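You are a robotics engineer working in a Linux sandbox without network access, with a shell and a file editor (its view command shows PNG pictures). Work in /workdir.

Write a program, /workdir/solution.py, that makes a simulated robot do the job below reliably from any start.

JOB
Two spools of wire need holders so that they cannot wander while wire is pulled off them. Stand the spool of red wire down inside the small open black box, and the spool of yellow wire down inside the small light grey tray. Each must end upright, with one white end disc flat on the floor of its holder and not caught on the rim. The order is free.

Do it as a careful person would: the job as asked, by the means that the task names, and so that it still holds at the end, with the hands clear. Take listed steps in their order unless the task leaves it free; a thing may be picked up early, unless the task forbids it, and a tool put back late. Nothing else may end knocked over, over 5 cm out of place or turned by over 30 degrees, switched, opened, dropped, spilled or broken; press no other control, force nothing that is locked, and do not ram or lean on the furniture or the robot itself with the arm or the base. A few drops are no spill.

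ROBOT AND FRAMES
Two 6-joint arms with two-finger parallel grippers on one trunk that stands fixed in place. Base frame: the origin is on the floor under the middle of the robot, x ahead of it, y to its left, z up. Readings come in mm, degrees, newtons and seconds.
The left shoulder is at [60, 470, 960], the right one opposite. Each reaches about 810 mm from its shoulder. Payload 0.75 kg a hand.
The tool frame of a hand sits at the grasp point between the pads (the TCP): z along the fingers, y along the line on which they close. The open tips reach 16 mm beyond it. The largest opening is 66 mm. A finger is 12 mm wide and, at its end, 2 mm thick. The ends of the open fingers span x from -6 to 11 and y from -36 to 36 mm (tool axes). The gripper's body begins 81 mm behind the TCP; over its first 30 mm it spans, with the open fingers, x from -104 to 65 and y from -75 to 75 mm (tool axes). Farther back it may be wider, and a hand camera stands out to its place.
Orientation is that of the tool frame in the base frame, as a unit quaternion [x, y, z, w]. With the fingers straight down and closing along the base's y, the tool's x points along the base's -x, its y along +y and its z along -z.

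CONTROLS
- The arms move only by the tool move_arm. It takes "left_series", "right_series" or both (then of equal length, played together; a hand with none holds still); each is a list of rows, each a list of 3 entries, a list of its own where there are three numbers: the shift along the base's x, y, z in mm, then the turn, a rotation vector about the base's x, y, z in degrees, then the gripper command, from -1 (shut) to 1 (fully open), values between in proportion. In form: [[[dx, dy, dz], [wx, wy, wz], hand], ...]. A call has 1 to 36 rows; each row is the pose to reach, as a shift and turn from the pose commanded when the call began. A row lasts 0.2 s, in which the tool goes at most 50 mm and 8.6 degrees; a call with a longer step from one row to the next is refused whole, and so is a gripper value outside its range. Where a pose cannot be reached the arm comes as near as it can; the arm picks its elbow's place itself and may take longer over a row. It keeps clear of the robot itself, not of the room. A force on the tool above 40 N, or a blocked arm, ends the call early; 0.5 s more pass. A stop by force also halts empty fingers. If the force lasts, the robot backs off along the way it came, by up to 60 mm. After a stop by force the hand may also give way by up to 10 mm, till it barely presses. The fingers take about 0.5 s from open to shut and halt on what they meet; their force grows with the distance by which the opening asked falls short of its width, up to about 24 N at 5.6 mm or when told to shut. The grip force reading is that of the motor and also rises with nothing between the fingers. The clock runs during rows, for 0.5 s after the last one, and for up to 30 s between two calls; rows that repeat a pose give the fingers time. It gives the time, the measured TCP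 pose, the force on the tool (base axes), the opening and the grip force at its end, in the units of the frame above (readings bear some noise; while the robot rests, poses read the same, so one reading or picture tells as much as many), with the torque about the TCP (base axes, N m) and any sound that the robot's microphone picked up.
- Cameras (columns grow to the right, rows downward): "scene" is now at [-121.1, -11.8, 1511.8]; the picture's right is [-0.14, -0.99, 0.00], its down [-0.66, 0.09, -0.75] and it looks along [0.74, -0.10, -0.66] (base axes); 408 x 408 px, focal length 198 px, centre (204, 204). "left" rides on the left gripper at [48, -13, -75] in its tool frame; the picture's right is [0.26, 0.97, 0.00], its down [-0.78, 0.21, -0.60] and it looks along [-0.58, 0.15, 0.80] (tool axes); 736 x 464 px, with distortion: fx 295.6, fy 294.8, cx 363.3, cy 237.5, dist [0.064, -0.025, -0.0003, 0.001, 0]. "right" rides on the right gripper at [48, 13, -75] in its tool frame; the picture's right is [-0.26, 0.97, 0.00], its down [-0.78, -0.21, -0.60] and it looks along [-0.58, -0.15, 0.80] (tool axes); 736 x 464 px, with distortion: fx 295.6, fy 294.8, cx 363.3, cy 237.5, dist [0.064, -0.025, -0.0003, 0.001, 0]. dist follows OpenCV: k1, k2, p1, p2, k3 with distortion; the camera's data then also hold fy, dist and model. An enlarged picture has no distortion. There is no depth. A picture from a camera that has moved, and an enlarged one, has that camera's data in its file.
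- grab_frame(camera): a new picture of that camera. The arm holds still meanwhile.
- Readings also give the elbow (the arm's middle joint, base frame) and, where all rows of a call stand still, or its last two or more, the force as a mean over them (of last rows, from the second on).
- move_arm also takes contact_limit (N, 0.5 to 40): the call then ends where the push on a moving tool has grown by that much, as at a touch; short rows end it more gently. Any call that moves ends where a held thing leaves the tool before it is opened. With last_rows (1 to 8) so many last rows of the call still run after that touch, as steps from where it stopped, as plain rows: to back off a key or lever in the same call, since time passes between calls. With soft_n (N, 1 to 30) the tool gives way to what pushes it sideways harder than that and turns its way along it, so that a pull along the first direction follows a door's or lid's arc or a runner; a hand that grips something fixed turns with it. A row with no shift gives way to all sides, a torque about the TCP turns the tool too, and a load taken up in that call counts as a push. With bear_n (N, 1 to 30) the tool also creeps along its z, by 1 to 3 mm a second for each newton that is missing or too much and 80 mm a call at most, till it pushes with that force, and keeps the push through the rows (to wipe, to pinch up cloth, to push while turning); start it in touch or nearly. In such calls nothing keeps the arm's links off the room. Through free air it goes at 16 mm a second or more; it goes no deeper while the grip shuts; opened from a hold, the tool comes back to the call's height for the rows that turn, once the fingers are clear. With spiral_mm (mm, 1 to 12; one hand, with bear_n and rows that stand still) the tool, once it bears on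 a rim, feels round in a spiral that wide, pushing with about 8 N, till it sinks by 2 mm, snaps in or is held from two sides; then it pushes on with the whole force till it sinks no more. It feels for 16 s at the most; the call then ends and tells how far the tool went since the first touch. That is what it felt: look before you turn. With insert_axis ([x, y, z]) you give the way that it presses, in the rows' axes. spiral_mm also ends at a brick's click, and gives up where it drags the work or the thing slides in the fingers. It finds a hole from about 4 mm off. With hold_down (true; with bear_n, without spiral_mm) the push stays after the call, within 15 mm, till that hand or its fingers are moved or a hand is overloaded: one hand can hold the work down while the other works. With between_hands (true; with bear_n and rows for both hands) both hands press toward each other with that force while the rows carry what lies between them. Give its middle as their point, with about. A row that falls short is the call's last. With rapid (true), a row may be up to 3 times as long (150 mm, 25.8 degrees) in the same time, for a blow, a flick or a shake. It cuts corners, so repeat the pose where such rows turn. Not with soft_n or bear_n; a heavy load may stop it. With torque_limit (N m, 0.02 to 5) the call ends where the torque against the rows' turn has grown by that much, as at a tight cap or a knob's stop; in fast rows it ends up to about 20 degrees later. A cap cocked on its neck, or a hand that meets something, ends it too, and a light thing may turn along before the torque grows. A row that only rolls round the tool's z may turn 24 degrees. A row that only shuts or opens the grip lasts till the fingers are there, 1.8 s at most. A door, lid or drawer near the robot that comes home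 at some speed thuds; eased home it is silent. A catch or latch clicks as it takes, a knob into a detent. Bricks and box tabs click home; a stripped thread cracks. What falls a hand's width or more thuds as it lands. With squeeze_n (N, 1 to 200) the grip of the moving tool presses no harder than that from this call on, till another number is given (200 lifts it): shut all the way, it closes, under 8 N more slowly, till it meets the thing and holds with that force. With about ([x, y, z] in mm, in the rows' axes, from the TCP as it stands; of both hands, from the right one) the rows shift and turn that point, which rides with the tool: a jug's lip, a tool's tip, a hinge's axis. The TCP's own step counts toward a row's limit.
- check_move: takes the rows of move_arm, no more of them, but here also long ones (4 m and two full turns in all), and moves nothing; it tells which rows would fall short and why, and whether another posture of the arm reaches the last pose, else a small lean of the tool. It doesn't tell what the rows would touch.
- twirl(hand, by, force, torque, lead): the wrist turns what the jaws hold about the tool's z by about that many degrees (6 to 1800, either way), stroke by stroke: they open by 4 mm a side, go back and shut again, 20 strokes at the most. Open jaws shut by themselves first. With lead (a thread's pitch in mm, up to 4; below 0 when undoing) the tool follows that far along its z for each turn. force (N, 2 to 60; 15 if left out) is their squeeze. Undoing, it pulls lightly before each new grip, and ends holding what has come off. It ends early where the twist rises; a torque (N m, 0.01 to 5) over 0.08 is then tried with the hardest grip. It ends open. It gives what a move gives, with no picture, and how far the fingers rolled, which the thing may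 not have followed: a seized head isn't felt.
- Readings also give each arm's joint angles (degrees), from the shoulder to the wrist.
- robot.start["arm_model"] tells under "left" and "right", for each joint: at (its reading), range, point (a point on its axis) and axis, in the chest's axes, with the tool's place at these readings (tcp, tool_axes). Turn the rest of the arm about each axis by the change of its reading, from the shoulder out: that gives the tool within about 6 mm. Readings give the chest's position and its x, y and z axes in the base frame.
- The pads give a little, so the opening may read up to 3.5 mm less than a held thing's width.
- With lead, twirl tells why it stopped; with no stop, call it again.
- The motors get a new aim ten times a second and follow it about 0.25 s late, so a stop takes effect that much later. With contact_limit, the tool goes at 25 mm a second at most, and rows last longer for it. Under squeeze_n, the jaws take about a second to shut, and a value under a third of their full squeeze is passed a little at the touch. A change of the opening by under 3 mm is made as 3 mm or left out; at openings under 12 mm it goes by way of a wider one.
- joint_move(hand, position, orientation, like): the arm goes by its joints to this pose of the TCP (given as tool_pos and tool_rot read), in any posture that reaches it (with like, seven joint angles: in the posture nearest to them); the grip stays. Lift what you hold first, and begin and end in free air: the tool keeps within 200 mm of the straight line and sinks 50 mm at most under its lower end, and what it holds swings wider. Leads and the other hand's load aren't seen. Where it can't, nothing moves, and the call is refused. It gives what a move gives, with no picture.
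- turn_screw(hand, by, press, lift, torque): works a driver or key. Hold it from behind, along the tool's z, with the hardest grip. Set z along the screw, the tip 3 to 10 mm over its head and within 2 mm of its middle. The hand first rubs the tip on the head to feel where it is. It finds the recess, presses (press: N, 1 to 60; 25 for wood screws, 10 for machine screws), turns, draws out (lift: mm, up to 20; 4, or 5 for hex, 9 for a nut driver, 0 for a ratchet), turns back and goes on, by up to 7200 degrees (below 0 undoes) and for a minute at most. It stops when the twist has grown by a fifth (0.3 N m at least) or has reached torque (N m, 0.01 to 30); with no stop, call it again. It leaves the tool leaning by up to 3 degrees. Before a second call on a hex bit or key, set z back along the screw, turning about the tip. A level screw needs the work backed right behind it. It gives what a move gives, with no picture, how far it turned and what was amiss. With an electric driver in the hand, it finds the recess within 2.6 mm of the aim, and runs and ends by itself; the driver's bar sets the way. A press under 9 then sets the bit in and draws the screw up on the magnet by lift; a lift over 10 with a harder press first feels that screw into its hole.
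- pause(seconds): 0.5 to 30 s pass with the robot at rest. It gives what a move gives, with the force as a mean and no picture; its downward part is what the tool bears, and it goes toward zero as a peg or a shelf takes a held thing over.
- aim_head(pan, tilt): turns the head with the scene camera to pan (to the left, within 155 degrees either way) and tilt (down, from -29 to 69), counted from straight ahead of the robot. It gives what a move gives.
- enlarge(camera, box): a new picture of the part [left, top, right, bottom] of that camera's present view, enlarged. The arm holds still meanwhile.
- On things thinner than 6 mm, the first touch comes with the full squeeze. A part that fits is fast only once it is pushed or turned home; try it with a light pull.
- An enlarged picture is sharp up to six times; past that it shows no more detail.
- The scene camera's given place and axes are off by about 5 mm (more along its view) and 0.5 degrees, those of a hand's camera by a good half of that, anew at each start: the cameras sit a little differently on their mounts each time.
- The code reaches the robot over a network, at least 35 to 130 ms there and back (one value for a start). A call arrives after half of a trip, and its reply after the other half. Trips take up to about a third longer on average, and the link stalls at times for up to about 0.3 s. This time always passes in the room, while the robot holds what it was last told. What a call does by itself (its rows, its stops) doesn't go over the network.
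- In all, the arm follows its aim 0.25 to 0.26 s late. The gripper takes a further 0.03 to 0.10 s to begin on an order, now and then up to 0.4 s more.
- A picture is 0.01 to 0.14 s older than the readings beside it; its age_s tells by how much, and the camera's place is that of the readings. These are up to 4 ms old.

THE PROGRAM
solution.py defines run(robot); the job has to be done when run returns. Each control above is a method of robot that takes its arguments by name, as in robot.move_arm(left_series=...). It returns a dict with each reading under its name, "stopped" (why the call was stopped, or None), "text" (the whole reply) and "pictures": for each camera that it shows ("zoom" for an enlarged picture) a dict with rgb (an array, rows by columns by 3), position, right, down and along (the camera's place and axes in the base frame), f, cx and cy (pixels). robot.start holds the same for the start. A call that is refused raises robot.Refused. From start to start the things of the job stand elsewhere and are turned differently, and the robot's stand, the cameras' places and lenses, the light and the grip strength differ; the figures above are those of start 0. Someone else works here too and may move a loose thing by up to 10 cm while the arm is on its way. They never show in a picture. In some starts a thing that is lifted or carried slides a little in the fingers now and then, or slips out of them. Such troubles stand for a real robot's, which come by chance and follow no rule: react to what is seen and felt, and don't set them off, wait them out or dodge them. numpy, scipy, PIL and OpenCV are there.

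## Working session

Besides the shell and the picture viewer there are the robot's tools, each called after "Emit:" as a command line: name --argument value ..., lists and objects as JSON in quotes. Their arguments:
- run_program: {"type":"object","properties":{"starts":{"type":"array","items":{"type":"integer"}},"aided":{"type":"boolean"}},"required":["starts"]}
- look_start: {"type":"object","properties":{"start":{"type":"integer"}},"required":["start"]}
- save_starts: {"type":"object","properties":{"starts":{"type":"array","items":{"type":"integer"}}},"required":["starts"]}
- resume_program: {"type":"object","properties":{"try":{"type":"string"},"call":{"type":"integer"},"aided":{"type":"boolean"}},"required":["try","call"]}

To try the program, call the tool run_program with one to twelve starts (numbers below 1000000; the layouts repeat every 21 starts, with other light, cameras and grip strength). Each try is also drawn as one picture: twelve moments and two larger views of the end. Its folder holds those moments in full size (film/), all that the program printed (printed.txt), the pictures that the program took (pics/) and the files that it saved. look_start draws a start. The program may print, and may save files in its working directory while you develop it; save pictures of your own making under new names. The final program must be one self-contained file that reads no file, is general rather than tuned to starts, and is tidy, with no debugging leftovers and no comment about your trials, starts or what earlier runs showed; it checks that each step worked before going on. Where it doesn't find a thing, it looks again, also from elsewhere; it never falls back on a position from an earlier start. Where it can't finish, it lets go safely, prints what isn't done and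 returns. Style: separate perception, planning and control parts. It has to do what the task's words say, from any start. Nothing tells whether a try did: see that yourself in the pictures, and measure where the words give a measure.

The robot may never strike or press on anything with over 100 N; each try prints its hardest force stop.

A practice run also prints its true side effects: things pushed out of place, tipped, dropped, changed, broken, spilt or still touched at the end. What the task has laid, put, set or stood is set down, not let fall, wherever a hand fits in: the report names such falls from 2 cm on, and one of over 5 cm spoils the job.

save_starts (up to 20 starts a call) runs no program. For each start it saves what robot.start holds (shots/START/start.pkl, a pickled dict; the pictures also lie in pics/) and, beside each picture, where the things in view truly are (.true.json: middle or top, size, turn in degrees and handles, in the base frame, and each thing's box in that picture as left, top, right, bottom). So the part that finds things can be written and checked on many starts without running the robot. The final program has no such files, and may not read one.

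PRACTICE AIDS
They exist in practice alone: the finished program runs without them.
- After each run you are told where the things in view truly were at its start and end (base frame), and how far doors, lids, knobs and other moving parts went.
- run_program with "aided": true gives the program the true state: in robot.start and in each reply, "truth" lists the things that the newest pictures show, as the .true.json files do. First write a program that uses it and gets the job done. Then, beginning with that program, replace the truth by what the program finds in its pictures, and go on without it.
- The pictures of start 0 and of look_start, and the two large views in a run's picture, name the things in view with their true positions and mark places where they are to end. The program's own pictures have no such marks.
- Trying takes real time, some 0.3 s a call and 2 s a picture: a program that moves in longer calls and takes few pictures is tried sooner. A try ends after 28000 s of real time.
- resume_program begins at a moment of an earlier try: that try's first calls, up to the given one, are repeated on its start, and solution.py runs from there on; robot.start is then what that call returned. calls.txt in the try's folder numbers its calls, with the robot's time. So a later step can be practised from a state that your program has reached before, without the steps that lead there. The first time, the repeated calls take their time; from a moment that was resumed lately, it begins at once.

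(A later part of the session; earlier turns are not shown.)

Emit:
run_program --starts '[0]' --aided true

```text
start 0: the program ran to its end; ended at 33 s after 27 calls; force stops 0; side effects: none; picture: runs/003_start0/film.png
truly, at the start (base frame, mm): red wire spool middle [426.0, 179.0, 779.0], turned 85.0 degrees; antistatic box top [568.0, 145.0, 762.0], turned -142.0 degrees; yellow wire spool middle [510.0, 23.0, 779.0], turned 119.0 degrees; offcut tray top [528.0, -206.0, 762.0], turned -178.0 degrees; antistatic box middle [568.0, 145.0, 775.0], turned -142.0 degrees; offcut tray middle [528.0, -206.0, 770.0], turned -178.0 degrees
truly, at the end (base frame, mm): red wire spool middle [426.0, 179.0, 779.0], turned 85.0 degrees; antistatic box top [568.0, 145.0, 762.0], turned -142.0 degrees; yellow wire spool middle [510.0, 23.0, 779.0], turned 119.0 degrees; offcut tray top [528.0, -206.0, 762.0], turned -178.0 degrees; antistatic box middle [568.0, 145.0, 775.0], turned -142.0 degrees; index card middle [625.0, 285.0, 760.0], turned -90.0 degrees; ink pad middle [740.0, 185.0, 768.0], turned -90.0 degrees; green wire spool middle [715.0, 20.0, 779.0], turned -90.0 degrees; rubber stamp middle [740.0, 300.0, 799.0], turned -90.0 degrees; antistatic brush middle [670.0, -115.0, 773.0], turned -15.0 degrees; black patched board middle [850.0, 160.0, 764.0], turned -96.0 degrees; offcut tray middle [528.0, -206.0, 770.0], turned -178.0 degrees; green patched board middle [860.0, 250.0, 764.0], turned -76.0 degrees; blue radio module middle [870.0, 60.0, 762.0], turned -80.0 degrees; red radio module middle [860.0, 0.0, 762.0], turned -105.0 degrees; blue lithium cell middle [830.0, 360.0, 771.0], turned -90.0 degrees
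truly, parts that move: flux remover spray trigger turns from 0 (shut) to 20 (open) degrees: -0 at the start, -0 to -0 on the way, -0 at the end
, 6.6] gap 66.0 0.3 None [] 0.9
1.97 times; it has an f, cx and cy of its own
{'position': array([374.4, 167. , 915.3]), 'right': array([-0.2558,  0.9667, -0.0128]), 'down': array([0.7713, 0.2121, 0.6002]), 'along': array([ 0.5829,  0.1436, -0.7998]), 'f': 583.0, 'cx': 356.0, 'cy': 455.7, 'age_s': 0.028, 'rgb': (461, 736, 3)}
dx t 12.6 cmd [428. 179. 835.] err [-5.   1.4  2.5] [-0.3 -0.2 -0.1] F [-10.9, 7.7, 1.9] gap 66.0 0.0 None [] 0.9
dx t 13.6 cmd [430. 179. 835.] err [-5.7  1.6  1.9] [-0.3 -0.1  0. ] F [-15.2, 11.3, 1.1] gap 66.0 0.1 None [] 1.1
dx t 14.6 cmd [432. 179. 835.] err [-6.   2.9  1.6] [-0.3 -0.1  0. ] F [-14.7, 9.9, 0.7] gap 66.0 0.0 None [] 0.8
dx t 15.6 cmd [434. 179. 835.] err [-6.1  3.   1. ] [-0.3 -0.1  0. ] F [-15.2, 11.2, 1.1] gap 66.0 0.1 None [] 0.9
dx- t 16.6 cmd [432. 179. 835.] err [-3.9  2.9  0.9] [-0.3 -0.1  0. ] F [-9.3, 8.4, 2.6] gap 66.0 0.0 None [] 0.9
dx- t 17.7 cmd [430. 179. 835.] err [-1.9  2.8  0.8] [-0.3 -0.1  0. ] F [-1.1, 1.7, 1.8] gap 66.0 0.0 None [] 1.0
dx- t 18.7 cmd [428. 179. 835.] err [-1.1  2.1  0.4] [-0.3  0.  -0.1] F [8.6, -4.4, 3.0] gap 66.0 0.0 None [] 0.9
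dx- t 19.8 cmd [426. 179. 835.] err [-1.4  3.2 -1.7] [-0.1  0.2 -0.1] F [9.1, -6.2, 1.8] gap 66.0 0.0 None [] 1.0
dy t 20.8 cmd [426. 181. 835.] err [-3.6  3.  -4.2] [ 0.1  0.5 -0.1] F [11.3, -7.8, -0.4] gap 66.0 0.1 None [] 0.9
dy t 21.9 cmd [426. 183. 835.] err [-4.3  1.4 -4.8] [ 0.2  0.6 -0.1] F [10.2, -9.6, 0.0] gap 66.0 0.0 None [] 0.7
dy t 22.9 cmd [426. 185. 835.] err [-4.   1.5 -6. ] [0.2 0.7 0. ] F [10.9, -10.9, -1.2] gap 66.0 0.1 None [] 1.0
dy t 24.0 cmd [426. 187. 835.] err [-4.3  2.7 -7.4] [0.5 0.9 0. ] F [13.0, -10.1, -2.2] gap 66.0 0.0 None [] 0.7
dy- t 25.0 cmd [426. 185. 835.] err [-4.2  4.7 -7.4] [0.5 0.9 0. ] F [3.9, -2.0, -3.3] gap 66.0 0.0 None [] 0.8
dy- t 26.0 cmd [426. 183. 835.] err [-4.5  6.  -7.1] [0.5 0.9 0. ] F [-7.9, 7.3, -2.6] gap 66.0 0.2 None [] 1.2
dy- t 27.1 cmd [426. 181. 835.] err [-4.2  6.  -5.9] [0.2 0.7 0. ] F [-9.2, 7.7, -2.6] gap 66.0 0.1 None [] 0.7
dy- t 28.1 cmd [426. 179. 835.] err [-4.6  6.5 -5.7] [0.2 0.6 0. ] F [-8.5, 8.5, -1.6] gap 66.0 0.1 None [] 1.3
up t 29.6 cmd [426. 179. 900.] err [ -4.6   5.6 -16.5] [ 1.   1.8 -0.1] F [-1.0, 2.5, -9.4] gap 66.0 0.2 None [] 1.1
box t 31.8 cmd [568. 145. 900.] err [-17.7   4.4 -10.4] [-0.1  1.7  4.4] F [6.1, -4.2, 2.3] gap 66.0 0.0 None [] 1.6
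box2 t 33.1 cmd [568. 145. 850.] err [-17.7   5.2  -7.4] [-0.2  1.2  4.2] F [-26.4, 16.4, -2.3] gap 66.0 0.1 None [] 1.0
```

```bash
cd /workdir; ls -R runs/003_start0 | head -70; cut -c1-400 runs/003_start0/printed.txt | head -90; cat runs/003_start0/calls.txt | cut -c1-200 | head
```

```text
runs/003_start0:
calls.txt
film
film.png
log.pkl
pics
printed.txt
solution.py

runs/003_start0/film:
00_0s.png
01_6s.png
02_6s.png
03_11s.png
04_17s.png
05_17s.png
06_22s.png
07_22s.png
08_27s.png
09_33s.png
10_33s.png
11_33s.png

runs/003_start0/pics:
000_left.json
000_left.png
000_right.json
000_right.png
000_scene.json
000_scene.png
005_zoom.json
005_zoom.png
010_zoom.json
010_zoom.png
/workdir/runs/003_start0 ['.link', 'solution.py', 'printed.txt', 'pics']
t: 1.4
left_tool_pos: [310.7, 170.6, 1071.4]
left_tool_rot: [0.0, 1.0, 0.003, -0.003]
left_wrist_force: [2.9, -3.9, 4.1]
left_ft_torque: [0.24, 0.15, 0.02]
left_finger_gap: 66.0
left_finger_force: 0.1
left_joint angles: [50.0, 6.5, 0.0, 79.7, 0.1, 94.4, 50.0]
left_elbow: [120.2, 398.9, 1250.7]
right_tool_pos: [280.6, -73.1, 1070.2]
right_tool_rot: [-0.001, 1.0, -0.006, -0.003]
right_wrist_force: [-1.6, -4.1, -2.9]
right_ft_torque: [0.35, -0.1, 0.03]
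right_finger_gap: 66.0
right_finger_force: 0.1
right_joint angles: [60.9, 20.6, 0.0, 59.8, 0.0, 100.4, 60.8]
right_elbow: [138.2, -328.8, 1220.0]
chest position: [-0.1, 0.1, 960.2]
chest axes: [[1.0, 0.0, 0.0], [0.0, 1.0, 0.0], [0.0, 0.0, 1.0]]
head pan, tilt: [0.0, 52.0]
R aside t 4.2 cmd [ 330. -330. 1000.] err [-1.7 -0.3  2.3] [ 0.1  0.9 -0.1] F [12.7, 7.3, 4.0] gap 66.0 0.1 None [] 2.6
t: 4.2
left_tool_pos: [310.7, 170.6, 1071.2]
left_tool_rot: [0.0, 1.0, 0.003, -0.003]
left_wrist_force: [3.0, -3.8, 3.3]
left_ft_torque: [0.23, 0.15, -0.01]
left_finger_gap: 66.0
left_finger_force: 0.0
left_joint angles: [50.0, 6.5, 0.0, 79.8, 0.1, 94.4, 50.0]
left_elbow: [120.2, 398.9, 1250.7]
right_tool_pos: [328.3, -330.3, 1002.3]
right_tool_rot: [0.0, 1.0, -0.005, -0.011]
right_wrist_force: [12.7, 7.3, 4.0]
right_ft_torque: [-0.2, 0.33, -0.04]
right_finger_gap: 66.0
right_finger_force: 0.1
right_joint angles: [27.4, -8.5, 0.0, 110.8, 0.1, 79.2, 27.3]
right_elbow: [73.1, -463.2, 1266.0]
right joints allow a turn about the tool's z of: [140.0, -200.0]
chest position: [-0.1, 0.1, 960.2]
chest axes: [[1.0, 0.0, 0.0], [0.0, 1.0, 0.0], [0.0, 0.0, 1.0]]
head pan, tilt: [0.0, 52.0]
L aside t 6.2 cmd [ 330.  330. 1000.] err [0.  1.2 0. ] [-0.1  0.6  0. ] F [12.2, -7.3, 5.2] gap 66.0 0.0 None [] 1.7
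2.55 times; it has an f, cx and cy of its own
{'position': array([-129.7,    0. , 1496.6]), 'right': array([-1.e-04, -1.e+00,  0.e+00]), 'down': array([-7.882e-01,  1.000e-04, -6.154e-01]), 'along': array([ 6.154e-01, -1.000e-04, -7.882e-01]), 'f': 506.0, 'cx': 204.0, 'cy': 226.9, 'age_s': 0.043, 'rgb': (408, 408, 3)}
above t 8.7 cmd [426. 179. 930.] err [-2.2  2.3  5. ] [-0.1  0.3  0. ] F [-14.3, 12.9, -4.5] gap 66.0 0.0 None [] 1.7
above2 t 10.0 cmd [426. 179. 870.] err [-1.9 -0.7  9.8] [-0.7 -0.5 -0.1] F [4.0, -2.2, 6.0] gap 66.0 0.1 None [] 1.1
above3 t 11.3 cmd [426. 179. 835.] err [-2.7  0.4  5.5] [-0.6 -0.5  0. ] F [2.8, -2.2, 6.6] gap 66.0 0.3 None [] 0.9
1.97 times; it has an f, cx and cy of its own
{'position': array([374.4, 167. , 915.3]), 'right': array([-0.2558,  0.9667, -0.0128]), 'down': array([0.7713, 0.2121, 0.6002]), 'along': array([ 0.5829,  0.1436, -0.7998]), 'f': 583.0, 'cx': 356.0, 'cy': 455.7, 'age_s': 0.028, 'rgb': (461, 736, 3)}
dx t 12.6 cmd [428. 179. 835.] err [-5.   1.4  2.5] [-0.3 -0.2 -0.1] F [-10.9, 7.7, 1.9] gap 66.0 0.0 None [] 0.9
dx t 13.6 cmd [430. 179. 835.] err [-5.7  1.6  1.9] [-0.3 -0.1  0. ] F [-15.2, 11.3, 1.1] gap 66.0 0.1 None [] 1.1
dx t 14.6 cmd [432. 179. 835.] err [-6.   2.9  1.6] [-0.3 -0.1  0. ] F [-14.7, 9.9, 0.7] gap 66.0 0.0 None [] 0.8
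dx t 15.6 cmd [434. 179. 835.] err [-6.1  3.   1. ] [-0.3 -0.1  0. ] F [-15.2, 11.2, 1.1] gap 66.0 0.1 None [] 0.9
dx- t 16.6 cmd [432. 179. 835.] err [-3.9  2.9  0.9] [-0.3 -0.1  0. ] F [-9.3, 8.4, 2.6] gap 66.0 0.0 None [] 0.9
dx- t 17.7 cmd [430. 179. 835.] err [-1.9  2.8  0.8] [-0.3 -0.1  0. ] F [-1.1, 1.7, 1.8] gap 66.0 0.0 None [] 1.0
dx- t 18.7 cmd [428. 179. 835.] err [-1.1  2.1  0.4] [-0.3  0.  -0.1] F [8.6, -4.4, 3.0] gap 66.0 0.0 None [] 0.9
dx- t 19.8 cmd [426. 179. 835.] err [-1.4  3.2 -1.7] [-0.1  0.2 -0.1] F [9.1, -6.2, 1.8] gap 66.0 0.0 None [] 1.0
dy t 20.8 cmd [426. 181. 835.] err [-3.6  3.  -4.2] [ 0.1  0.5 -0.1] F [11.3, -7.8, -0.4] gap 66.0 0.1 None [] 0.9
dy t 21.9 cmd [426. 183. 835.] err [-4.3  1.4 -4.8] [ 0.2  0.6 -0.1] F [10.2, -9.6, 0.0] gap 66.0 0.0 None [] 0.7
dy t 22.9 cmd [426. 185. 835.] err [-4.   1.5 -6. ] [0.2 0.7 0. ] F [10.9, -10.9, -1.2] gap 66.0 0.1 None [] 1.0
dy t 24.0 cmd [426. 187. 835.] err [-4.3  2.7 -7.4] [0.5 0.9 0. ] F [13.0, -10.1, -2.2] gap 66.0 0.0 None [] 0.7
dy- t 25.0 cmd [426. 185. 835.] err [-4.2  4.7 -7.4] [0.5 0.9 0. ] F [3.9, -2.0, -3.3] gap 66.0 0.0 None [] 0.8
dy- t 26.0 cmd [426. 183. 835.] err [-4.5  6.  -7.1] [0.5 0.9 0. ] F [-7.9, 7.3, -2.6] gap 66.0 0.2 None [] 1.2
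dy- t 27.1 cmd [426. 181. 835.] err [-4.2  6.  -5.9] [0.2 0.7 0. ] F [-9.2, 7.7, -2.6] gap 66.0 0.1 None [] 0.7
dy- t 28.1 cmd [426. 179. 835.] err [-4.6  6.5 -5.7] [0.2 0.6 0. ] F [-8.5, 8.5, -1.6] gap 66.0 0.1 None [] 1.3
up t 29.6 cmd [426. 179. 900.] err [ -4.6   5.6 -16.5] [ 1.   1.8 -0.1] F [-1.0, 2.5, -9.4] gap 66.0 0.2 None [] 1.1
box t 31.8 cmd [568. 145. 900.] err [-17.7   4.4 -10.4] [-0.1  1.7  4.4] F [6.1, -4.2, 2.3] gap 66.0 0.0 None [] 1.6
box2 t 33.1 cmd [568. 145. 850.] err [-17.7   5.2  -7.4] [-0.2  1.2  4.2] F [-26.4, 16.4, -2.3] gap 66.0 0.1 None [] 1.0
1 1.4 s aim_head
2 4.2 s move_arm
3 6.2 s move_arm
4 6.5 s enlarge
5 8.7 s move_arm
6 10.0 s move_arm
7 11.3 s move_arm
8 11.5 s enlarge
9 12.6 s move_arm
10 13.6 s move_arm
```

View /workdir/runs/003_start0/film.png

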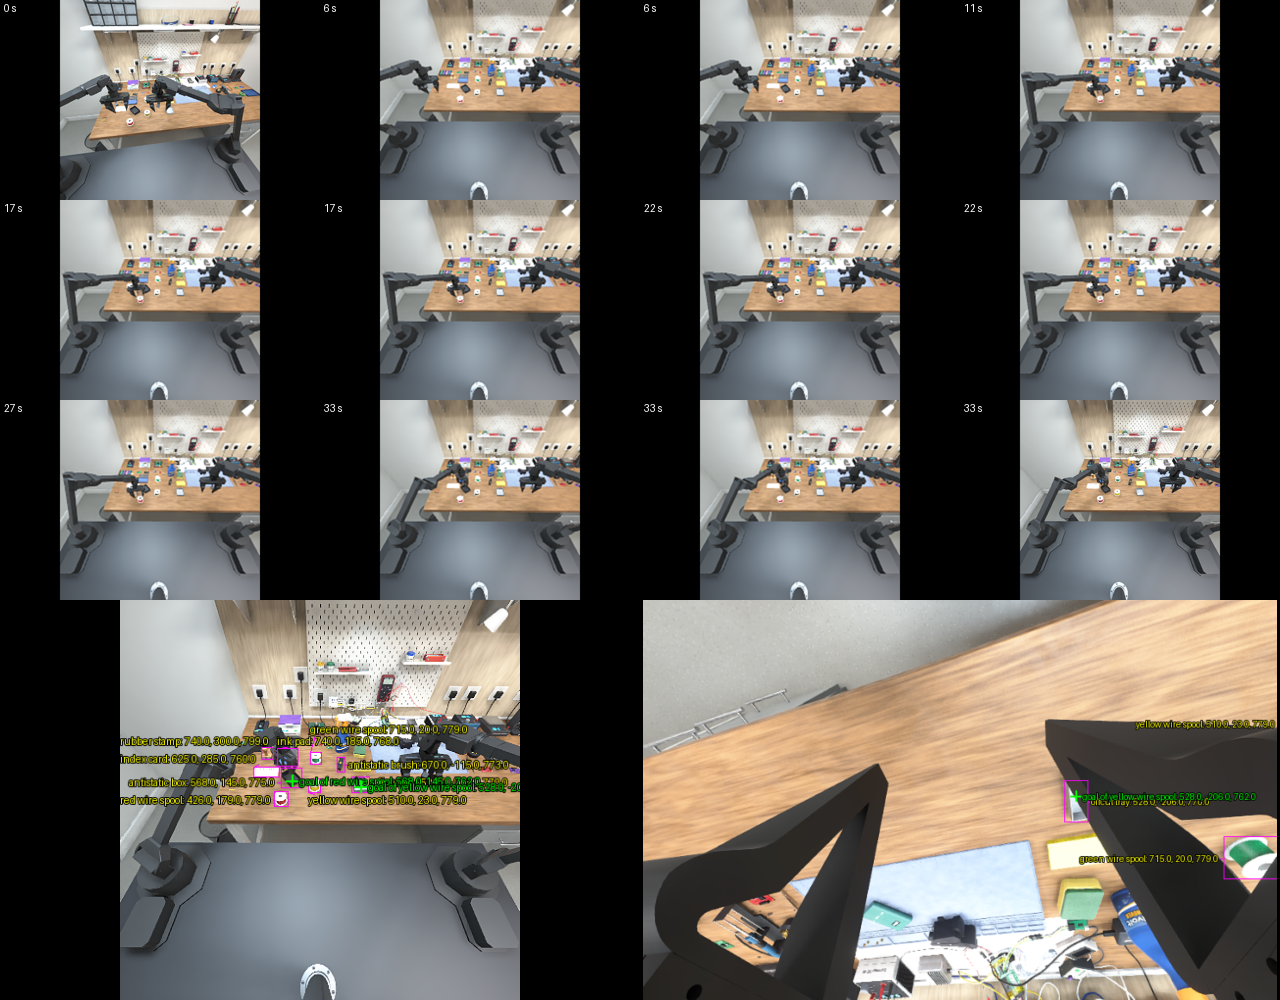

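```bash
cd /workdir; python3 - <<'E'
import pickle,numpy as np
L=pickle.load(open('runs/003_start0/log.pkl','rb'))
for tag,o in L:
    if 'left_joint angles' in o:
        print(tag,o['left_joint angles'],o['left_tool_pos'],[l for l in o['text'].split('\n') if not l.startswith(('left_','right_','chest','head','t:'))])
print(L[-1][1].keys())
print(L[-1][1]['text'])
E
```

```text
head [50.0, 6.5, 0.0, 79.7, 0.1, 94.4, 50.0] [310.7, 170.6, 1071.4] []
R aside [50.0, 6.5, 0.0, 79.8, 0.1, 94.4, 50.0] [310.7, 170.6, 1071.2] ["right joints allow a turn about the tool's z of: [140.0, -200.0]"]
L aside [27.0, -8.5, 0.0, 111.2, 0.3, 78.4, 27.0] [330.0, 331.2, 1000.0] ["left joints allow a turn about the tool's z of: [200.0, -140.0]"]
above [38.3, 23.6, 0.0, 81.0, 0.3, 75.5, 38.1] [423.8, 181.3, 935.0] ["left joints allow a turn about the tool's z of: [210.0, -130.0]"]
above2 [38.6, 27.0, 0.0, 86.8, 0.3, 65.5, 38.3] [424.1, 178.3, 879.8] ["left joints allow a turn about the tool's z of: [210.0, -130.0]"]
above3 [38.6, 30.2, 0.0, 89.7, 0.3, 59.4, 38.4] [423.3, 179.4, 840.5] ["left joints allow a turn about the tool's z of: [210.0, -130.0]"]
dx [38.5, 30.5, 0.0, 89.7, 0.3, 59.4, 38.2] [423.0, 180.4, 837.5] ["left joints allow a turn about the tool's z of: [210.0, -130.0]"]
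dx [38.4, 30.8, 0.0, 89.2, 0.3, 59.7, 38.1] [424.3, 180.6, 836.9] ["left joints allow a turn about the tool's z of: [210.0, -130.0]"]
dx [38.1, 31.0, 0.0, 89.1, 0.3, 59.7, 37.9] [426.0, 181.9, 836.6] ["left joints allow a turn about the tool's z of: [210.0, -130.0]"]
dx [37.9, 31.2, 0.0, 88.7, 0.3, 59.8, 37.7] [427.9, 182.0, 836.0] ["left joints allow a turn about the tool's z of: [210.0, -130.0]"]
dx- [37.9, 31.3, 0.0, 88.7, 0.3, 59.8, 37.7] [428.1, 181.9, 835.9] ["left joints allow a turn about the tool's z of: [210.0, -130.0]"]
dx- [37.9, 31.3, 0.0, 88.7, 0.3, 59.8, 37.7] [428.1, 181.8, 835.8] ["left joints allow a turn about the tool's z of: [210.0, -130.0]"]
dx- [38.1, 31.3, 0.0, 88.8, 0.3, 59.8, 37.8] [426.9, 181.1, 835.4] ["left joints allow a turn about the tool's z of: [210.0, -130.0]"]
dx- [38.2, 31.3, 0.0, 89.3, 0.3, 59.6, 37.9] [424.6, 182.2, 833.3] ["left joints allow a turn about the tool's z of: [210.0, -130.0]"]
dy [38.2, 31.3, 0.0, 89.9, 0.3, 59.4, 37.9] [422.4, 184.0, 830.8] ["left joints allow a turn about the tool's z of: [210.0, -130.0]"]
dy [38.2, 31.2, 0.0, 90.1, 0.3, 59.3, 37.9] [421.7, 184.4, 830.2] ["left joints allow a turn about the tool's z of: [210.0, -130.0]"]
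dy [38.0, 31.2, 0.0, 90.3, 0.3, 59.2, 37.7] [422.0, 186.5, 829.0] ["left joints allow a turn about the tool's z of: [210.0, -130.0]"]
dy [37.7, 31.2, 0.0, 90.7, 0.3, 59.1, 37.4] [421.7, 189.7, 827.6] ["left joints allow a turn about the tool's z of: [210.0, -130.0]"]
dy- [37.6, 31.2, 0.0, 90.7, 0.3, 59.1, 37.4] [421.8, 189.7, 827.6] ["left joints allow a turn about the tool's z of: [210.0, -130.0]"]
dy- [37.7, 31.2, 0.0, 90.7, 0.3, 59.1, 37.5] [421.5, 189.0, 827.9] ["left joints allow a turn about the tool's z of: [210.0, -130.0]"]
dy- [37.9, 31.2, 0.0, 90.4, 0.3, 59.1, 37.7] [421.8, 187.0, 829.1] ["left joints allow a turn about the tool's z of: [210.0, -130.0]"]
dy- [38.1, 31.2, 0.0, 90.3, 0.3, 59.1, 37.8] [421.4, 185.5, 829.3] ["left joints allow a turn about the tool's z of: [210.0, -130.0]"]
up [38.2, 27.4, 0.0, 85.3, 0.4, 69.3, 37.8] [421.4, 184.6, 883.5] ["left joints allow a turn about the tool's z of: [210.0, -130.0]"]
box [32.9, 63.0, 0.0, 18.2, 0.9, 100.3, -14.8] [550.3, 149.4, 889.6] ['left hand out of reach, approached as far as the arm can: row 8 (row 8: the arm is stretched; short by 13.0 mm and 4.0 degrees)', "left joints allow a turn about the tool's z of: [160.0, -190.0]"]
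box2 [32.8, 59.9, 0.0, 33.2, 0.9, 87.9, -15.1] [550.3, 150.2, 842.6] ["left joints allow a turn about the tool's z of: [160.0, -190.0]"]
dict_keys(['stopped', 'text', 't', 'left_tool_pos', 'left_tool_rot', 'left_wrist_force', 'left_ft_torque', 'left_finger_gap', 'left_finger_force', 'left_joint angles', 'left_elbow', 'right_tool_pos', 'right_tool_rot', 'right_wrist_force', 'right_ft_torque', 'right_finger_gap', 'right_finger_force', 'right_joint angles', 'right_elbow', "left joints allow a turn about the tool's z of", 'chest position', 'chest axes', 'head pan, tilt', 'truth', 'pictures'])
t: 33.1
left_tool_pos: [550.3, 150.2, 842.6]
left_tool_rot: [0.405, 0.914, -0.006, -0.009]
left_wrist_force: [-26.4, 16.4, -2.3]
left_ft_torque: [-0.14, -0.26, 0.01]
left_finger_gap: 66.0
left_finger_force: 0.1
left_joint angles: [32.8, 59.9, 0.0, 33.2, 0.9, 87.9, -15.1]
left_elbow: [303.1, 313.0, 1059.0]
right_tool_pos: [327.2, -332.0, 1003.1]
right_tool_rot: [0.0, 1.0, -0.003, -0.01]
right_wrist_force: [4.8, 2.6, -1.3]
right_ft_torque: [-0.07, 0.07, -0.01]
right_finger_gap: 66.0
right_finger_force: 0.0
right_joint angles: [27.1, -9.1, 0.0, 111.2, 0.3, 79.0, 27.0]
right_elbow: [70.2, -465.1, 1266.1]
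left joints allow a turn about the tool's z of: [160.0, -190.0]
chest position: [-0.1, 0.1, 960.2]
chest axes: [[1.0, 0.0, 0.0], [0.0, 1.0, 0.0], [0.0, 0.0, 1.0]]
head pan, tilt: [0.0, 52.0]
```

View /workdir/runs/003_start0/pics/010_zoom.png

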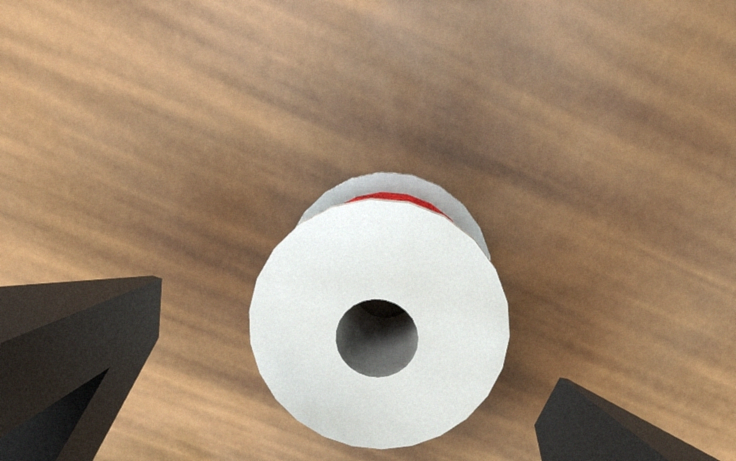

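View /workdir/runs/003_start0/pics/005_zoom.png

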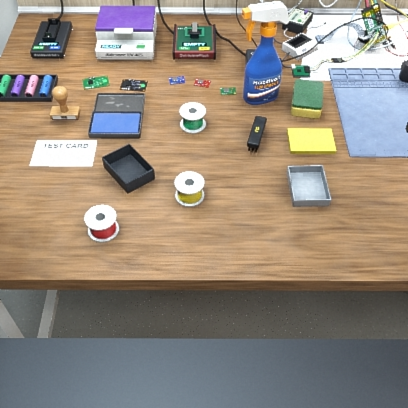

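```bash
cd /workdir; mkdir -p dev; cat > dev/kin.py <<'E'
import numpy as np
from scipy.spatial.transform import Rotation as Rot
J=[0,1,3,4,5,6]
def rotv(v): return Rot.from_rotvec(v).as_matrix()
class Kin:
    def __init__(s,start,side):
        m=start['arm_model'][side];s.side=side
        C=np.array(start['chest axes']).T;o=np.array(start['chest position'])
        s.at=np.array(m['at'])[J];s.range=np.array(m['range'])[J]
        s.pt=np.array(m['point'])[J]@C.T+o
        a=np.array(m['axis'])[J]@C.T;s.ax=a/np.linalg.norm(a,axis=1)[:,None]
        s.tcp=C@np.array(m['tcp'])+o
        s.R0=Rot.from_matrix(C@np.array(m['tool_axes']).T).as_matrix()
    def fk(s,q,full=False):
        R=np.eye(3);t=np.zeros(3);P=[];A=[]
        for p,a,d in zip(s.pt,s.ax,np.radians(q-s.at)):
            P.append(R@p+t);A.append(R@a)
            Rj=rotv(a*d);t=t+R@(p-Rj@p);R=R@Rj
        p=R@s.tcp+t
        if not full: return p,R@s.R0
        P=np.array(P);A=np.array(A)
        Jm=np.vstack([np.cross(A,p-P).T*np.pi/180,A.T])
        return p,R@s.R0,Jm,P
    def ik(s,p,R,q):
        q=np.array(q,float)
        for i in range(50):
            p0,R0,Jm,_=s.fk(q,True)
            e=np.r_[p-p0,Rot.from_matrix(R@R0.T).as_rotvec(degrees=True)]
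            if np.abs(e).max()<1e-3:break
            dq=np.linalg.solve(Jm.T@Jm+1e-4*np.eye(6),Jm.T@e)
            q+=dq*min(1,15/np.abs(dq).max())
        return q
E
python3 - <<'E'
import pickle,numpy as np,sys
sys.path.insert(0,'/workdir/dev')
from kin import *
np.set_printoptions(suppress=True,linewidth=200)
st=pickle.load(open('shots/0/start.pkl','rb'))
K=Kin(st,'left')
L=pickle.load(open('runs/003_start0/log.pkl','rb'))
for tag,o in L:
    if 'left_joint angles' in o:
        q=np.array(o['left_joint angles'])[J]
        p,R,Jm,P=K.fk(q,True)
        Rm=Rot.from_quat(o['left_tool_rot']).as_matrix()
        tau=Jm.T@np.r_[np.array(o['left_wrist_force'])*180/np.pi/1000,o['left_ft_torque']]
        print(tag,(p-o['left_tool_pos']).round(1),Rot.from_matrix(R@Rm.T).as_rotvec(degrees=True).round(2),(P[2]-o['left_elbow']).round(1),'tau',tau.round(2))
E
```

```text
head [-0.1  0.2  0.3] [0.05 0.07 0.04] [-0.4 -0.1  0.8] tau [ 0.09 -0.78 -1.81  0.02 -0.68  0.02]
R aside [-0.3  0.4 -0. ] [0.13 0.14 0.04] [-0.4 -0.1  0.8] tau [ 0.06 -0.48 -1.58 -0.   -0.69 -0.01]
L aside [-0.2  0.2  0. ] [-0.1   0.04  0.11] [-0.2  0.4 -0.5] tau [ 0.28 -0.71 -4.97  0.13 -2.51  0.  ]
above [ 0.2 -0.   0.9] [-0.05 -0.13 -0.08] [-0.   0.1  0.2] tau [-0.56  2.19  6.23 -0.19  3.47 -0.01]
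above2 [-0.4  0.2 -0.1] [ 0.04  0.03 -0.02] [-0.3 -0.   0.5] tau [-0.32 -2.84 -2.79 -0.24 -0.6  -0.05]
above3 [-0.6 -0.1 -0.2] [-0.06  0.03 -0.01] [-0.  -0.2  0.5] tau [ 0.04 -3.16 -2.64 -0.1  -0.4  -0.06]
dx [-0.3 -0.1  0.3] [-0.11  0.03  0.01] [0.3 0.5 0.4] tau [0.35 0.53 3.96 0.07 2.44 0.01]
dx [-0.  -0.5  0.8] [-0.04 -0.01 -0.11] [-0.6 -0.1  0.4] tau [0.26 1.44 5.96 0.05 3.41 0.03]
dx [-0.1  0.  -0.1] [ 0.02  0.07 -0.01] [-0.3  0.2 -0.4] tau [ 0.61  1.57  5.72  0.15  3.24 -0.  ]
dx [0.4 0.2 0.7] [-0.04 -0.01 -0.01] [-0.4  0.4 -0.2] tau [0.24 1.5  5.99 0.01 3.45 0.01]
dx- [-0.   0.4 -0. ] [ 0.02  0.07 -0.01] [-0.1  0.2 -0.5] tau [-0.35  0.22  3.57 -0.26  2.37 -0.07]
dx- [-0.   0.5  0.1] [ 0.02  0.07 -0.01] [0.  0.2 0.5] tau [-0.27 -0.63  0.17 -0.16  0.35 -0.04]
dx- [-0.3  0.3  0. ] [0.08 0.03 0.01] [-0.4  0.6  0.6] tau [-0.8  -2.19 -3.71 -0.38 -1.5  -0.07]
dx- [-0.4  0.  -0.2] [0.04 0.04 0.01] [0.3 0.3 0.5] tau [-0.28 -1.91 -4.01 -0.2  -1.87 -0.08]
dy [-0.5  0.1 -0.3] [0.06 0.13 0.01] [ 0.4  0.4 -0.3] tau [-0.35 -1.29 -4.46 -0.2  -2.44 -0.06]
dy [-0.3  0.1  0.2] [-0.06  0.01  0.01] [0.1 0.6 0. ] tau [ 0.58 -1.5  -4.64  0.13 -2.47 -0.02]
dy [-0.4 -0.2  0.5] [-0.   -0.02 -0.1 ] [-0.6  0.1  0. ] tau [ 0.85 -1.21 -4.91  0.29 -2.82  0.  ]
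dy [-0.3 -0.2  0.1] [-0.05 -0.01 -0.1 ] [ 0.2 -0.   0. ] tau [ 0.05 -0.87 -5.04 -0.06 -2.99 -0.05]
dy- [0.1 0.5 0.1] [-0.05 -0.01 -0.  ] [0.4 0.3 0. ] tau [-0.32  1.06 -0.6  -0.19 -0.76 -0.05]
dy- [-0.1  0.5 -0.2] [-0.05 -0.02 -0.  ] [ 0.2 -0.   0. ] tau [-0.32  2.52  4.4  -0.31  2.04 -0.1 ]
dy- [ 0.1  0.1 -0.1] [-0.   -0.02 -0.  ] [-0.3  0.4 -0.2] tau [-0.11  2.56  4.73 -0.16  2.18 -0.07]
dy- [ 0.  -0.   0.2] [-0.06  0.01 -0.1 ] [ 0.4 -0.1  0.1] tau [-0.59  2.07  4.43 -0.33  2.15 -0.06]
up [-0.2 -0.5  0.2] [-0.09 -0.07 -0.1 ] [-0.1 -0.   0.1] tau [-0.55  4.16  2.92 -0.25  0.05 -0.07]
box [-0.4 -0.   0. ] [ 0.17  0.02 -0.16] [0.  0.3 0.4] tau [ 0.06 -1.51 -1.45 -0.02 -1.1   0.05]
box2 [0.  0.  0.6] [-0.03  0.07 -0.02] [0.  0.4 0.1] tau [0.39 4.69 7.1  0.07 5.9  0.  ]
```

```bash
cd /workdir; cat > dev/base.py <<'E'
import numpy as np, pickle, os, time
from scipy.spatial.transform import Rotation as Rot
from kin import *
np.set_printoptions(suppress=True,linewidth=200)
DOWN=np.diag([-1.,1,-1])
def down(yaw,lean=0): return Rot.from_euler('z',yaw,degrees=True).as_matrix()@Rot.from_euler('y',-lean,degrees=True).as_matrix()@DOWN
LOG=[]
class Arm:
    def __init__(s,robot,side):
        s.r=robot;s.side=side;s.last=robot.start;s.K=Kin(robot.start,side)
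        s.p=np.array(robot.start[side+'_tool_pos']);s.R=Rot.from_quat(robot.start[side+'_tool_rot']).as_matrix();s.g=1
    def qm(s): return np.array(s.last[s.side+'_joint angles'])[J]
    def qc(s): return s.K.ik(s.p,s.R,s.qm())
    def path(s,poses,tag='',**kw):
        rows=[[list(p-s.p),list(Rot.from_matrix(R@s.R.T).as_rotvec(degrees=True)),s.g] for p,R in poses]
        o=s.r.move_arm(**{s.side+'_series':rows},**kw)
        s.p,s.R=poses[-1];s.last=o
        p,R=s.p,s.R
        m=np.array(o[s.side+'_tool_pos']);Rm=Rot.from_quat(o[s.side+'_tool_rot']).as_matrix()
        extra=[l for l in o['text'].split('\n') if not l.startswith(('left_','right_','chest','head','t:','left joints','right joints'))]
        print(tag,'t',o['t'],'cmd',p.round(1),'err',(m-p).round(1),Rot.from_matrix(Rm@R.T).as_rotvec(degrees=True).round(1),'dq',(s.qm()-s.qc()).round(1),'F',o[s.side+'_wrist_force'],'gap',o[s.side+'_finger_gap'],o[s.side+'_finger_force'],o['stopped'],extra)
        o['cmd']=(s.side,s.p,s.R,s.qc())
        LOG.append((tag,o))
        return o
    def go(s,p=None,R=None,g=None,step=30,tag='',hold=1,**kw):
        p=s.p if p is None else np.array(p,float);R=s.R if R is None else R
        if g is not None:s.g=g
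        d=p-s.p;w=Rot.from_matrix(R@s.R.T).as_rotvec()
        n=int(max(1,np.ceil(np.linalg.norm(d)/step),np.ceil(np.degrees(np.linalg.norm(w))/7)))
        poses=[(s.p+d*(i+1)/n,rotv(w*(i+1)/n)@s.R) for i in range(n)]
        return s.path(poses+[poses[-1]]*hold,tag,**kw)
    def pic(s,tag):
        o=s.r.grab_frame(camera=s.side);LOG.append((tag,o));return o
def save(): pickle.dump(LOG,open('log.pkl','wb'))
E
cat > solution.py <<'E'
import sys
sys.path.insert(0,'/workdir/dev')
from base import *
def run(robot):
    T={t['name']:t for t in robot.start['truth'] if 'centre' in t}
    LOG.append(('start',robot.start))
    L=Arm(robot,'left');Rr=Arm(robot,'right')
    robot.aim_head(pan=0,tilt=52)
    Rr.go([300,-330,1000],tag='R aside')
    b=T['antistatic box'];bc=b['centre']
    yaw=(b['yaw']-90+90+30)%180-90-30
    L.go([bc[0],bc[1],900],down(yaw),tag='box');L.pic('p')
    L.go([bc[0],bc[1],860],down(yaw),tag='box2');L.pic('p')
    q0=L.qc()
    amp=np.array([1.0,1.5,1.5,1.5,1.5,1.5]);sg=np.array([1,1,-1,1,-1,1])
    tri=[1,2,3,4,5,6,5,4,3,2,1,0,-1,-2,-3,-4,-5,-6,-5,-4,-3,-2,-1,0,1,2,3]
    for k in tri:
        L.path([L.K.fk(q0+amp*sg*k/6)]*2,tag='tri');L.pic('tri')
    for trial in range(6):
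        s=(-1)**trial
        L.path([L.K.fk(q0+amp*sg*s)]*2,tag='off')
        n=16 if trial<4 else 32
        rep=1 if trial%4<2 else 2
        poses=[]
        for i in range(n):
            poses+=[L.K.fk(q0+amp*sg*(1-i/n)*(-1)**(i+1))]*rep
        L.path(poses+[L.K.fk(q0)]*2,tag=f'degauss{n}x{rep}');L.pic('deg')
    save()
E
```

```text
(no output)
```

Emit:
run_program --starts '[3,2]' --aided true

```text
start 3: the program ran to its end; ended at 79 s after 78 calls; force stops 0; side effects: none; picture: runs/004_start3/film.png
truly, at the start (base frame, mm): red wire spool middle [351.0, 206.0, 779.0], turned 8.0 degrees; antistatic box top [474.0, 152.0, 762.0], turned -34.0 degrees; yellow wire spool middle [322.0, -32.0, 779.0], turned -76.0 degrees; offcut tray top [417.0, -138.0, 762.0], turned 16.0 degrees; antistatic box middle [474.0, 152.0, 775.0], turned -34.0 degrees; offcut tray middle [417.0, -138.0, 770.0], turned 16.0 degrees; index card middle [525.0, 335.0, 760.0], turned -90.0 degrees; green wire spool middle [615.0, 70.0, 779.0], turned -90.0 degrees; antistatic brush middle [570.0, -65.0, 773.0], turned -15.0 degrees; ink pad middle [640.0, 235.0, 768.0], turned -90.0 degrees; antistatic box lid middle [560.0, -180.0, 764.0], turned -90.0 degrees; flux remover spray trigger middle [695.0, -46.0, 940.0], turned to -0.0 degrees (shut 0.0, open 20.0); cable offcut middle [393.0, 480.0, 762.0], turned -90.0 degrees
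truly, at the end (base frame, mm): red wire spool middle [351.0, 206.0, 779.0], turned 8.0 degrees; antistatic box top [474.0, 152.0, 762.0], turned -34.0 degrees; yellow wire spool middle [322.0, -32.0, 779.0], turned -76.0 degrees; offcut tray top [417.0, -138.0, 762.0], turned 16.0 degrees; antistatic box middle [474.0, 152.0, 775.0], turned -34.0 degrees; green wire spool middle [615.0, 70.0, 779.0], turned -90.0 degrees; ink pad middle [640.0, 235.0, 768.0], turned -90.0 degrees; index card middle [525.0, 335.0, 760.0], turned -90.0 degrees; antistatic brush middle [570.0, -65.0, 773.0], turned -15.0 degrees; rubber stamp middle [640.0, 350.0, 799.0], turned -90.0 degrees; black patched board middle [750.0, 210.0, 764.0], turned -96.0 degrees; offcut tray middle [417.0, -138.0, 770.0], turned 16.0 degrees; blue radio module middle [770.0, 110.0, 762.0], turned -80.0 degrees; red radio module middle [760.0, 50.0, 762.0], turned -105.0 degrees; flux remover spray middle [705.0, -75.0, 872.0], turned -70.0 degrees; green patched board middle [760.0, 300.0, 764.0], turned -76.0 degrees
truly, parts that move: flux remover spray trigger turns from 0 (shut) to 20 (open) degrees: -0 at the start, -0 to -0 on the way, -0 at the end
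6 0.5 0.2] dq [ 0.1 -0.   1.5 -1.  -0.1  0.6] F [-4.9, 4.0, -0.7] gap 65.9 0.1 None []
tri t 31.9 cmd [474. 152. 860.] err [-4.4  5.3 -3.9] [ 1.3  0.4 -0.1] dq [ 0.2 -0.3  1.4 -0.9  0.1  0.4] F [-10.3, 7.6, -0.8] gap 65.9 0.0 None []
tri t 33.0 cmd [473.9 149.1 859. ] err [-4.5  5.6 -2.5] [ 1.3  0.2 -0.1] dq [ 0.1 -0.5  1.5 -0.9  0.1  0.3] F [-13.3, 10.1, -0.4] gap 65.9 0.0 None []
tri t 34.0 cmd [473.8 146.2 857.9] err [-3.7  4.7 -0.7] [ 1.  -0.1  0.1] dq [ 0.1 -0.8  1.7 -0.9 -0.3  0.6] F [-7.6, 6.6, 0.4] gap 65.9 0.1 None []
tri t 35.0 cmd [473.7 143.3 856.9] err [-3.4  4.4 -0.7] [ 1.2 -0.1 -0. ] dq [ 0.3 -0.7  1.4 -1.1 -0.1  0.6] F [-15.6, 14.1, -0.2] gap 65.9 0.0 None []
off t 36.0 cmd [473.3 134.6 853.9] err [-3.4  5.3  0.1] [ 1.1  0.1 -0.1] dq [ 0.1 -0.7  1.2 -0.9  0.2  0.3] F [-15.8, 13.9, 0.6] gap 65.9 0.0 None []
degauss16x1 t 40.1 cmd [474. 152. 860.] err [-3.9  3.2 -9.2] [ 1.5  0.7 -0.1] dq [ 0.3  0.7  0.6 -0.7  0.2  0.5] F [-4.3, 5.4, -3.3] gap 65.9 0.1 None []
off t 41.2 cmd [474.1 169.5 866.3] err [ -3.8   0.9 -14.8] [1.3 0.9 0. ] dq [ 0.4  1.4  0.5 -0.5 -0.4  0.6] F [14.3, -10.8, -5.3] gap 65.9 0.0 None []
degauss16x1 t 45.4 cmd [474. 152. 860.] err [-4.   2.7 -4.5] [1.1 0.2 0.1] dq [ 0.3 -0.2  1.2 -0.7 -0.3  0.6] F [6.6, -4.8, 1.0] gap 65.9 0.0 None []
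off t 46.4 cmd [473.3 134.6 853.9] err [-3.4  6.   1.1] [1.  0.  0.1] dq [-0.  -1.   1.6 -0.8  0.1  0.3] F [-16.5, 12.7, 1.7] gap 65.9 0.1 None []
degauss16x2 t 53.8 cmd [474. 152. 860.] err [-2.8  3.8 -6.7] [ 1.2  0.2 -0.1] dq [ 0.2  0.2  1.  -0.7 -0.3  0.3] F [8.2, -5.8, 0.2] gap 65.9 0.1 None []
off t 54.8 cmd [474.1 169.5 866.3] err [ -3.9   0.6 -15.5] [ 1.4  0.8 -0.1] dq [ 0.4  1.5  0.5 -0.5 -0.4  0.5] F [16.8, -14.1, -5.4] gap 65.9 0.0 None []
degauss16x2 t 62.1 cmd [474. 152. 860.] err [-3.3  3.7 -7.2] [1.1 0.6 0.2] dq [ 0.1  0.3  0.8 -0.5  0.   0.4] F [-0.9, -0.4, -1.1] gap 65.9 0.2 None []
off t 63.1 cmd [473.3 134.6 853.9] err [-2.8  4.7  0.5] [ 1.2 -0.   0.1] dq [ 0.1 -0.6  1.  -1.   0.4  0.6] F [-16.2, 14.0, 1.5] gap 65.9 0.1 None []
degauss32x1 t 70.5 cmd [474. 152. 860.] err [-2.7  2.7 -7.4] [1.2 0.5 0.1] dq [ 0.2  0.5  0.5 -0.6  0.   0.4] F [3.9, -2.9, -0.7] gap 65.9 0.1 None []
off t 71.5 cmd [474.1 169.5 866.3] err [ -3.9   0.6 -15.7] [1.6 1.  0. ] dq [ 0.4  1.6  0.2 -0.6 -0.1  0.6] F [15.6, -12.1, -4.7] gap 65.9 0.0 None []
degauss32x1 t 78.8 cmd [474. 152. 860.] err [-2.1  3.  -4.3] [ 0.9  0.2 -0.1] dq [ 0.1  0.   0.7 -0.6 -0.1  0.2] F [4.3, -3.3, 0.5] gap 65.9 0.1 None []

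start 2: the program ran to its end; ended at 78 s after 78 calls; force stops 0; side effects: none; picture: runs/004_start2/film.png
truly, at the start (base frame, mm): red wire spool middle [355.0, 170.0, 779.0], turned -48.0 degrees; antistatic box top [464.0, 87.0, 762.0], turned 70.0 degrees; yellow wire spool middle [271.0, -58.0, 779.0], turned 13.0 degrees; offcut tray top [454.0, -65.0, 762.0], turned -126.0 degrees; antistatic box middle [464.0, 87.0, 775.0], turned 70.0 degrees; offcut tray middle [454.0, -65.0, 770.0], turned -126.0 degrees; antistatic brush middle [570.0, -115.0, 773.0], turned -15.0 degrees; index card middle [525.0, 285.0, 760.0], turned -90.0 degrees; antistatic box lid middle [560.0, -230.0, 764.0], turned -90.0 degrees; flux remover spray trigger middle [694.0, -96.0, 940.0], turned to -0.0 degrees (shut 0.0, open 20.0); cable offcut middle [393.0, 430.0, 762.0], turned -90.0 degrees; ink pad middle [640.0, 185.0, 768.0], turned -90.0 degrees; green wire spool middle [615.0, 20.0, 779.0], turned -90.0 degrees; cable offcut middle [423.0, 430.0, 762.0], turned -90.0 degrees; cable offcut middle [453.0, 430.0, 762.0], turned -90.0 degrees; rubber stamp middle [640.0, 300.0, 799.0], turned -90.0 degrees
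truly, at the end (base frame, mm): red wire spool middle [355.0, 170.0, 779.0], turned -48.0 degrees; antistatic box top [464.0, 87.0, 762.0], turned 70.0 degrees; yellow wire spool middle [271.0, -58.0, 779.0], turned 13.0 degrees; offcut tray top [454.0, -65.0, 762.0], turned -126.0 degrees; antistatic box middle [464.0, 87.0, 775.0], turned 70.0 degrees; offcut tray middle [454.0, -65.0, 770.0], turned -126.0 degrees; green wire spool middle [615.0, 20.0, 779.0], turned -90.0 degrees; ink pad middle [640.0, 185.0, 768.0], turned -90.0 degrees; index card middle [525.0, 285.0, 760.0], turned -90.0 degrees; antistatic brush middle [570.0, -115.0, 773.0], turned -15.0 degrees; rubber stamp middle [640.0, 300.0, 799.0], turned -90.0 degrees; black patched board middle [750.0, 160.0, 764.0], turned -96.0 degrees; green radio module middle [730.0, -60.0, 762.0], turned -87.0 degrees; blue radio module middle [770.0, 60.0, 762.0], turned -80.0 degrees; red radio module middle [760.0, 0.0, 762.0], turned -105.0 degrees; flux remover spray middle [705.0, -125.0, 872.0], turned -70.0 degrees
truly, parts that move: flux remover spray trigger turns from 0 (shut) to 20 (open) degrees: -0 at the start, -0 to -0 on the way, -0 at the end
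 dq [-0.4  0.2  1.3  0.4 -0.1 -0.6] F [-10.7, 11.0, -2.6] gap 66.0 0.1 None []
tri t 31.1 cmd [464.  87. 860.] err [-2.3  5.2 -6.1] [ 0.3  1.1 -0. ] dq [-0.4 -0.   1.3  0.6 -0.1 -0.6] F [-7.5, 9.0, -0.5] gap 66.0 0.1 None []
tri t 32.1 cmd [463.4  84.1 858.9] err [-1.6  4.  -4.6] [0.  0.8 0.2] dq [-0.3 -0.3  1.4  0.6 -0.6 -0.4] F [2.2, -0.4, 2.0] gap 66.0 0.1 None []
tri t 33.2 cmd [462.8  81.3 857.7] err [-1.6  3.8 -2.3] [0.1 0.6 0. ] dq [-0.3 -0.5  1.4  0.4 -0.4 -0.3] F [-16.0, 17.5, -0.3] gap 66.0 0.1 None []
tri t 34.2 cmd [462.2  78.4 856.6] err [-2.1  3.6 -0.8] [ 0.1  0.5 -0.1] dq [-0.3 -0.8  1.5  0.3 -0.4 -0.5] F [-10.2, 10.9, 2.0] gap 66.0 0.0 None []
off t 35.2 cmd [460.3  69.9 853.2] err [-1.7  4.4 -0.5] [ 0.1  0.4 -0.2] dq [-0.3 -0.7  1.6  0.2 -0.4 -0.4] F [-17.4, 17.9, 0.2] gap 66.0 0.1 None []
degauss16x1 t 39.4 cmd [464.  87. 860.] err [ -2.9   4.2 -11.9] [ 0.6  1.4 -0. ] dq [-0.3  0.7  1.   0.5 -0.3 -0.5] F [4.5, -4.6, -1.0] gap 66.0 0.1 None []
off t 40.4 cmd [467.2 104.3 867. ] err [ -2.9   1.2 -18.9] [0.8 1.6 0.2] dq [-0.1  1.9  0.2  0.6 -0.4 -0. ] F [19.1, -18.8, -4.1] gap 66.0 0.1 None []
degauss16x1 t 44.5 cmd [464.  87. 860.] err [-2.9  1.9 -9. ] [ 0.1  1.  -0.2] dq [-0.2  0.3  1.2  0.7 -0.7 -0.5] F [-6.6, 6.7, -3.0] gap 66.0 0.0 None []
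off t 45.5 cmd [460.3  69.9 853.2] err [-1.5  3.9 -0.3] [ 0.2  0.5 -0. ] dq [-0.3 -0.5  1.1  0.2 -0.1 -0.3] F [-17.6, 17.5, 0.4] gap 66.0 0.1 None []
degauss16x2 t 52.9 cmd [464.  87. 860.] err [-2.5  3.7 -8.6] [0.6 1.2 0.1] dq [-0.3  0.5  0.8  0.4  0.  -0.3] F [4.0, -2.3, -0.7] gap 66.0 0.1 None []
off t 53.9 cmd [467.2 104.3 867. ] err [ -3.9   1.6 -18.6] [ 0.6  1.5 -0.2] dq [-0.1  1.5  1.   0.6 -0.9 -0.3] F [19.6, -18.4, -3.8] gap 66.0 0.0 None []
degauss16x2 t 61.3 cmd [464.  87. 860.] err [-2.3  3.  -8.4] [ 0.2  1.  -0. ] dq [-0.3  0.3  1.1  0.6 -0.5 -0.4] F [-0.1, 0.6, -1.6] gap 66.0 0.0 None []
off t 62.3 cmd [460.3  69.9 853.2] err [-1.2  3.6  0.2] [0.1 0.6 0.1] dq [-0.4 -0.4  0.8  0.4  0.2 -0.4] F [-17.8, 18.7, -0.4] gap 66.0 0.1 None []
degauss32x1 t 69.7 cmd [464.  87. 860.] err [ -3.4   2.4 -13.8] [ 0.6  1.3 -0. ] dq [-0.1  0.9  1.1  0.5 -0.6 -0.3] F [2.8, -2.0, -2.0] gap 66.0 0.1 None []
off t 70.7 cmd [467.2 104.3 867. ] err [ -3.9  -0.3 -19.9] [0.5 1.6 0.3] dq [ 0.   2.   0.2  0.7 -0.6  0.2] F [19.1, -18.4, -3.0] gap 66.0 0.1 None []
degauss32x1 t 78.1 cmd [464.  87. 860.] err [-2.1  3.2 -9.6] [ 0.3  1.  -0. ] dq [-0.3  0.4  1.2  0.5 -0.7 -0.4] F [12.4, -12.0, 0.4] gap 66.0 0.0 None []
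```

```bash
cd /workdir; python3 -c "import matplotlib; print(matplotlib.__version__)"; sed -i "s/^        print(tag,'t'/        say(tag,'t'/" dev/base.py; cat >> dev/base.py <<'E'
def say(*a):
    with open('log.txt','a') as f: print(*a,file=f)
E
cat > dev/an1.py <<'E'
import pickle,numpy as np,sys
sys.path.insert(0,'/workdir/dev')
from kin import *
from scipy.optimize import least_squares
np.set_printoptions(suppress=True,linewidth=200)
def precise(K,o,side):
    q=np.array(o[side+'_joint angles'])[J];Rm=Rot.from_quat(o[side+'_tool_rot']).as_matrix()
    def f(x):
        p,R,_,P=K.fk(x,True)
        return np.r_[(x-q)/0.05,(p-o[side+'_tool_pos'])/0.1,Rot.from_matrix(R@Rm.T).as_rotvec(degrees=True)/0.06]
    return least_squares(f,q).x
if __name__=='__main__':
  for run in ['004_start3','004_start2']:
    L=pickle.load(open(f'/workdir/runs/{run}/log.pkl','rb'))
    K=Kin(L[0][1],'left')
    prev=None
    for i,(tag,o) in enumerate(L[1:]):
        if 'cmd' in o and o['cmd'][0]=='left' and tag=='tri':
            q=precise(K,o,'left');qc=o['cmd'][3]
            if prev is None: q0=q;qc0=qc;prev=1
            o2=L[i+2][1]
            print((qc-qc0).round(2)[[0,1]],'|',(q-qc).round(2),'later',(np.array(o2['left_tool_pos'])-o['left_tool_pos']).round(1),round(o2['t']-o['t'],2))
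    print()
E
python3 dev/an1.py
```

```text
Traceback (most recent call last):
  File "<string>", line 1, in <module>
    import matplotlib; print(matplotlib.__version__)
    ^^^^^^^^^^^^^^^^^
ModuleNotFoundError: No module named 'matplotlib'
Traceback (most recent call last):
  File "/workdir/dev/an1.py", line 22, in <module>
    print((qc-qc0).round(2)[[0,1]],'|',(q-qc).round(2),'later',(np.array(o2['left_tool_pos'])-o['left_tool_pos']).round(1),round(o2['t']-o['t'],2))
                                                                         ~~^^^^^^^^^^^^^^^^^
KeyError: 'left_tool_pos'
```

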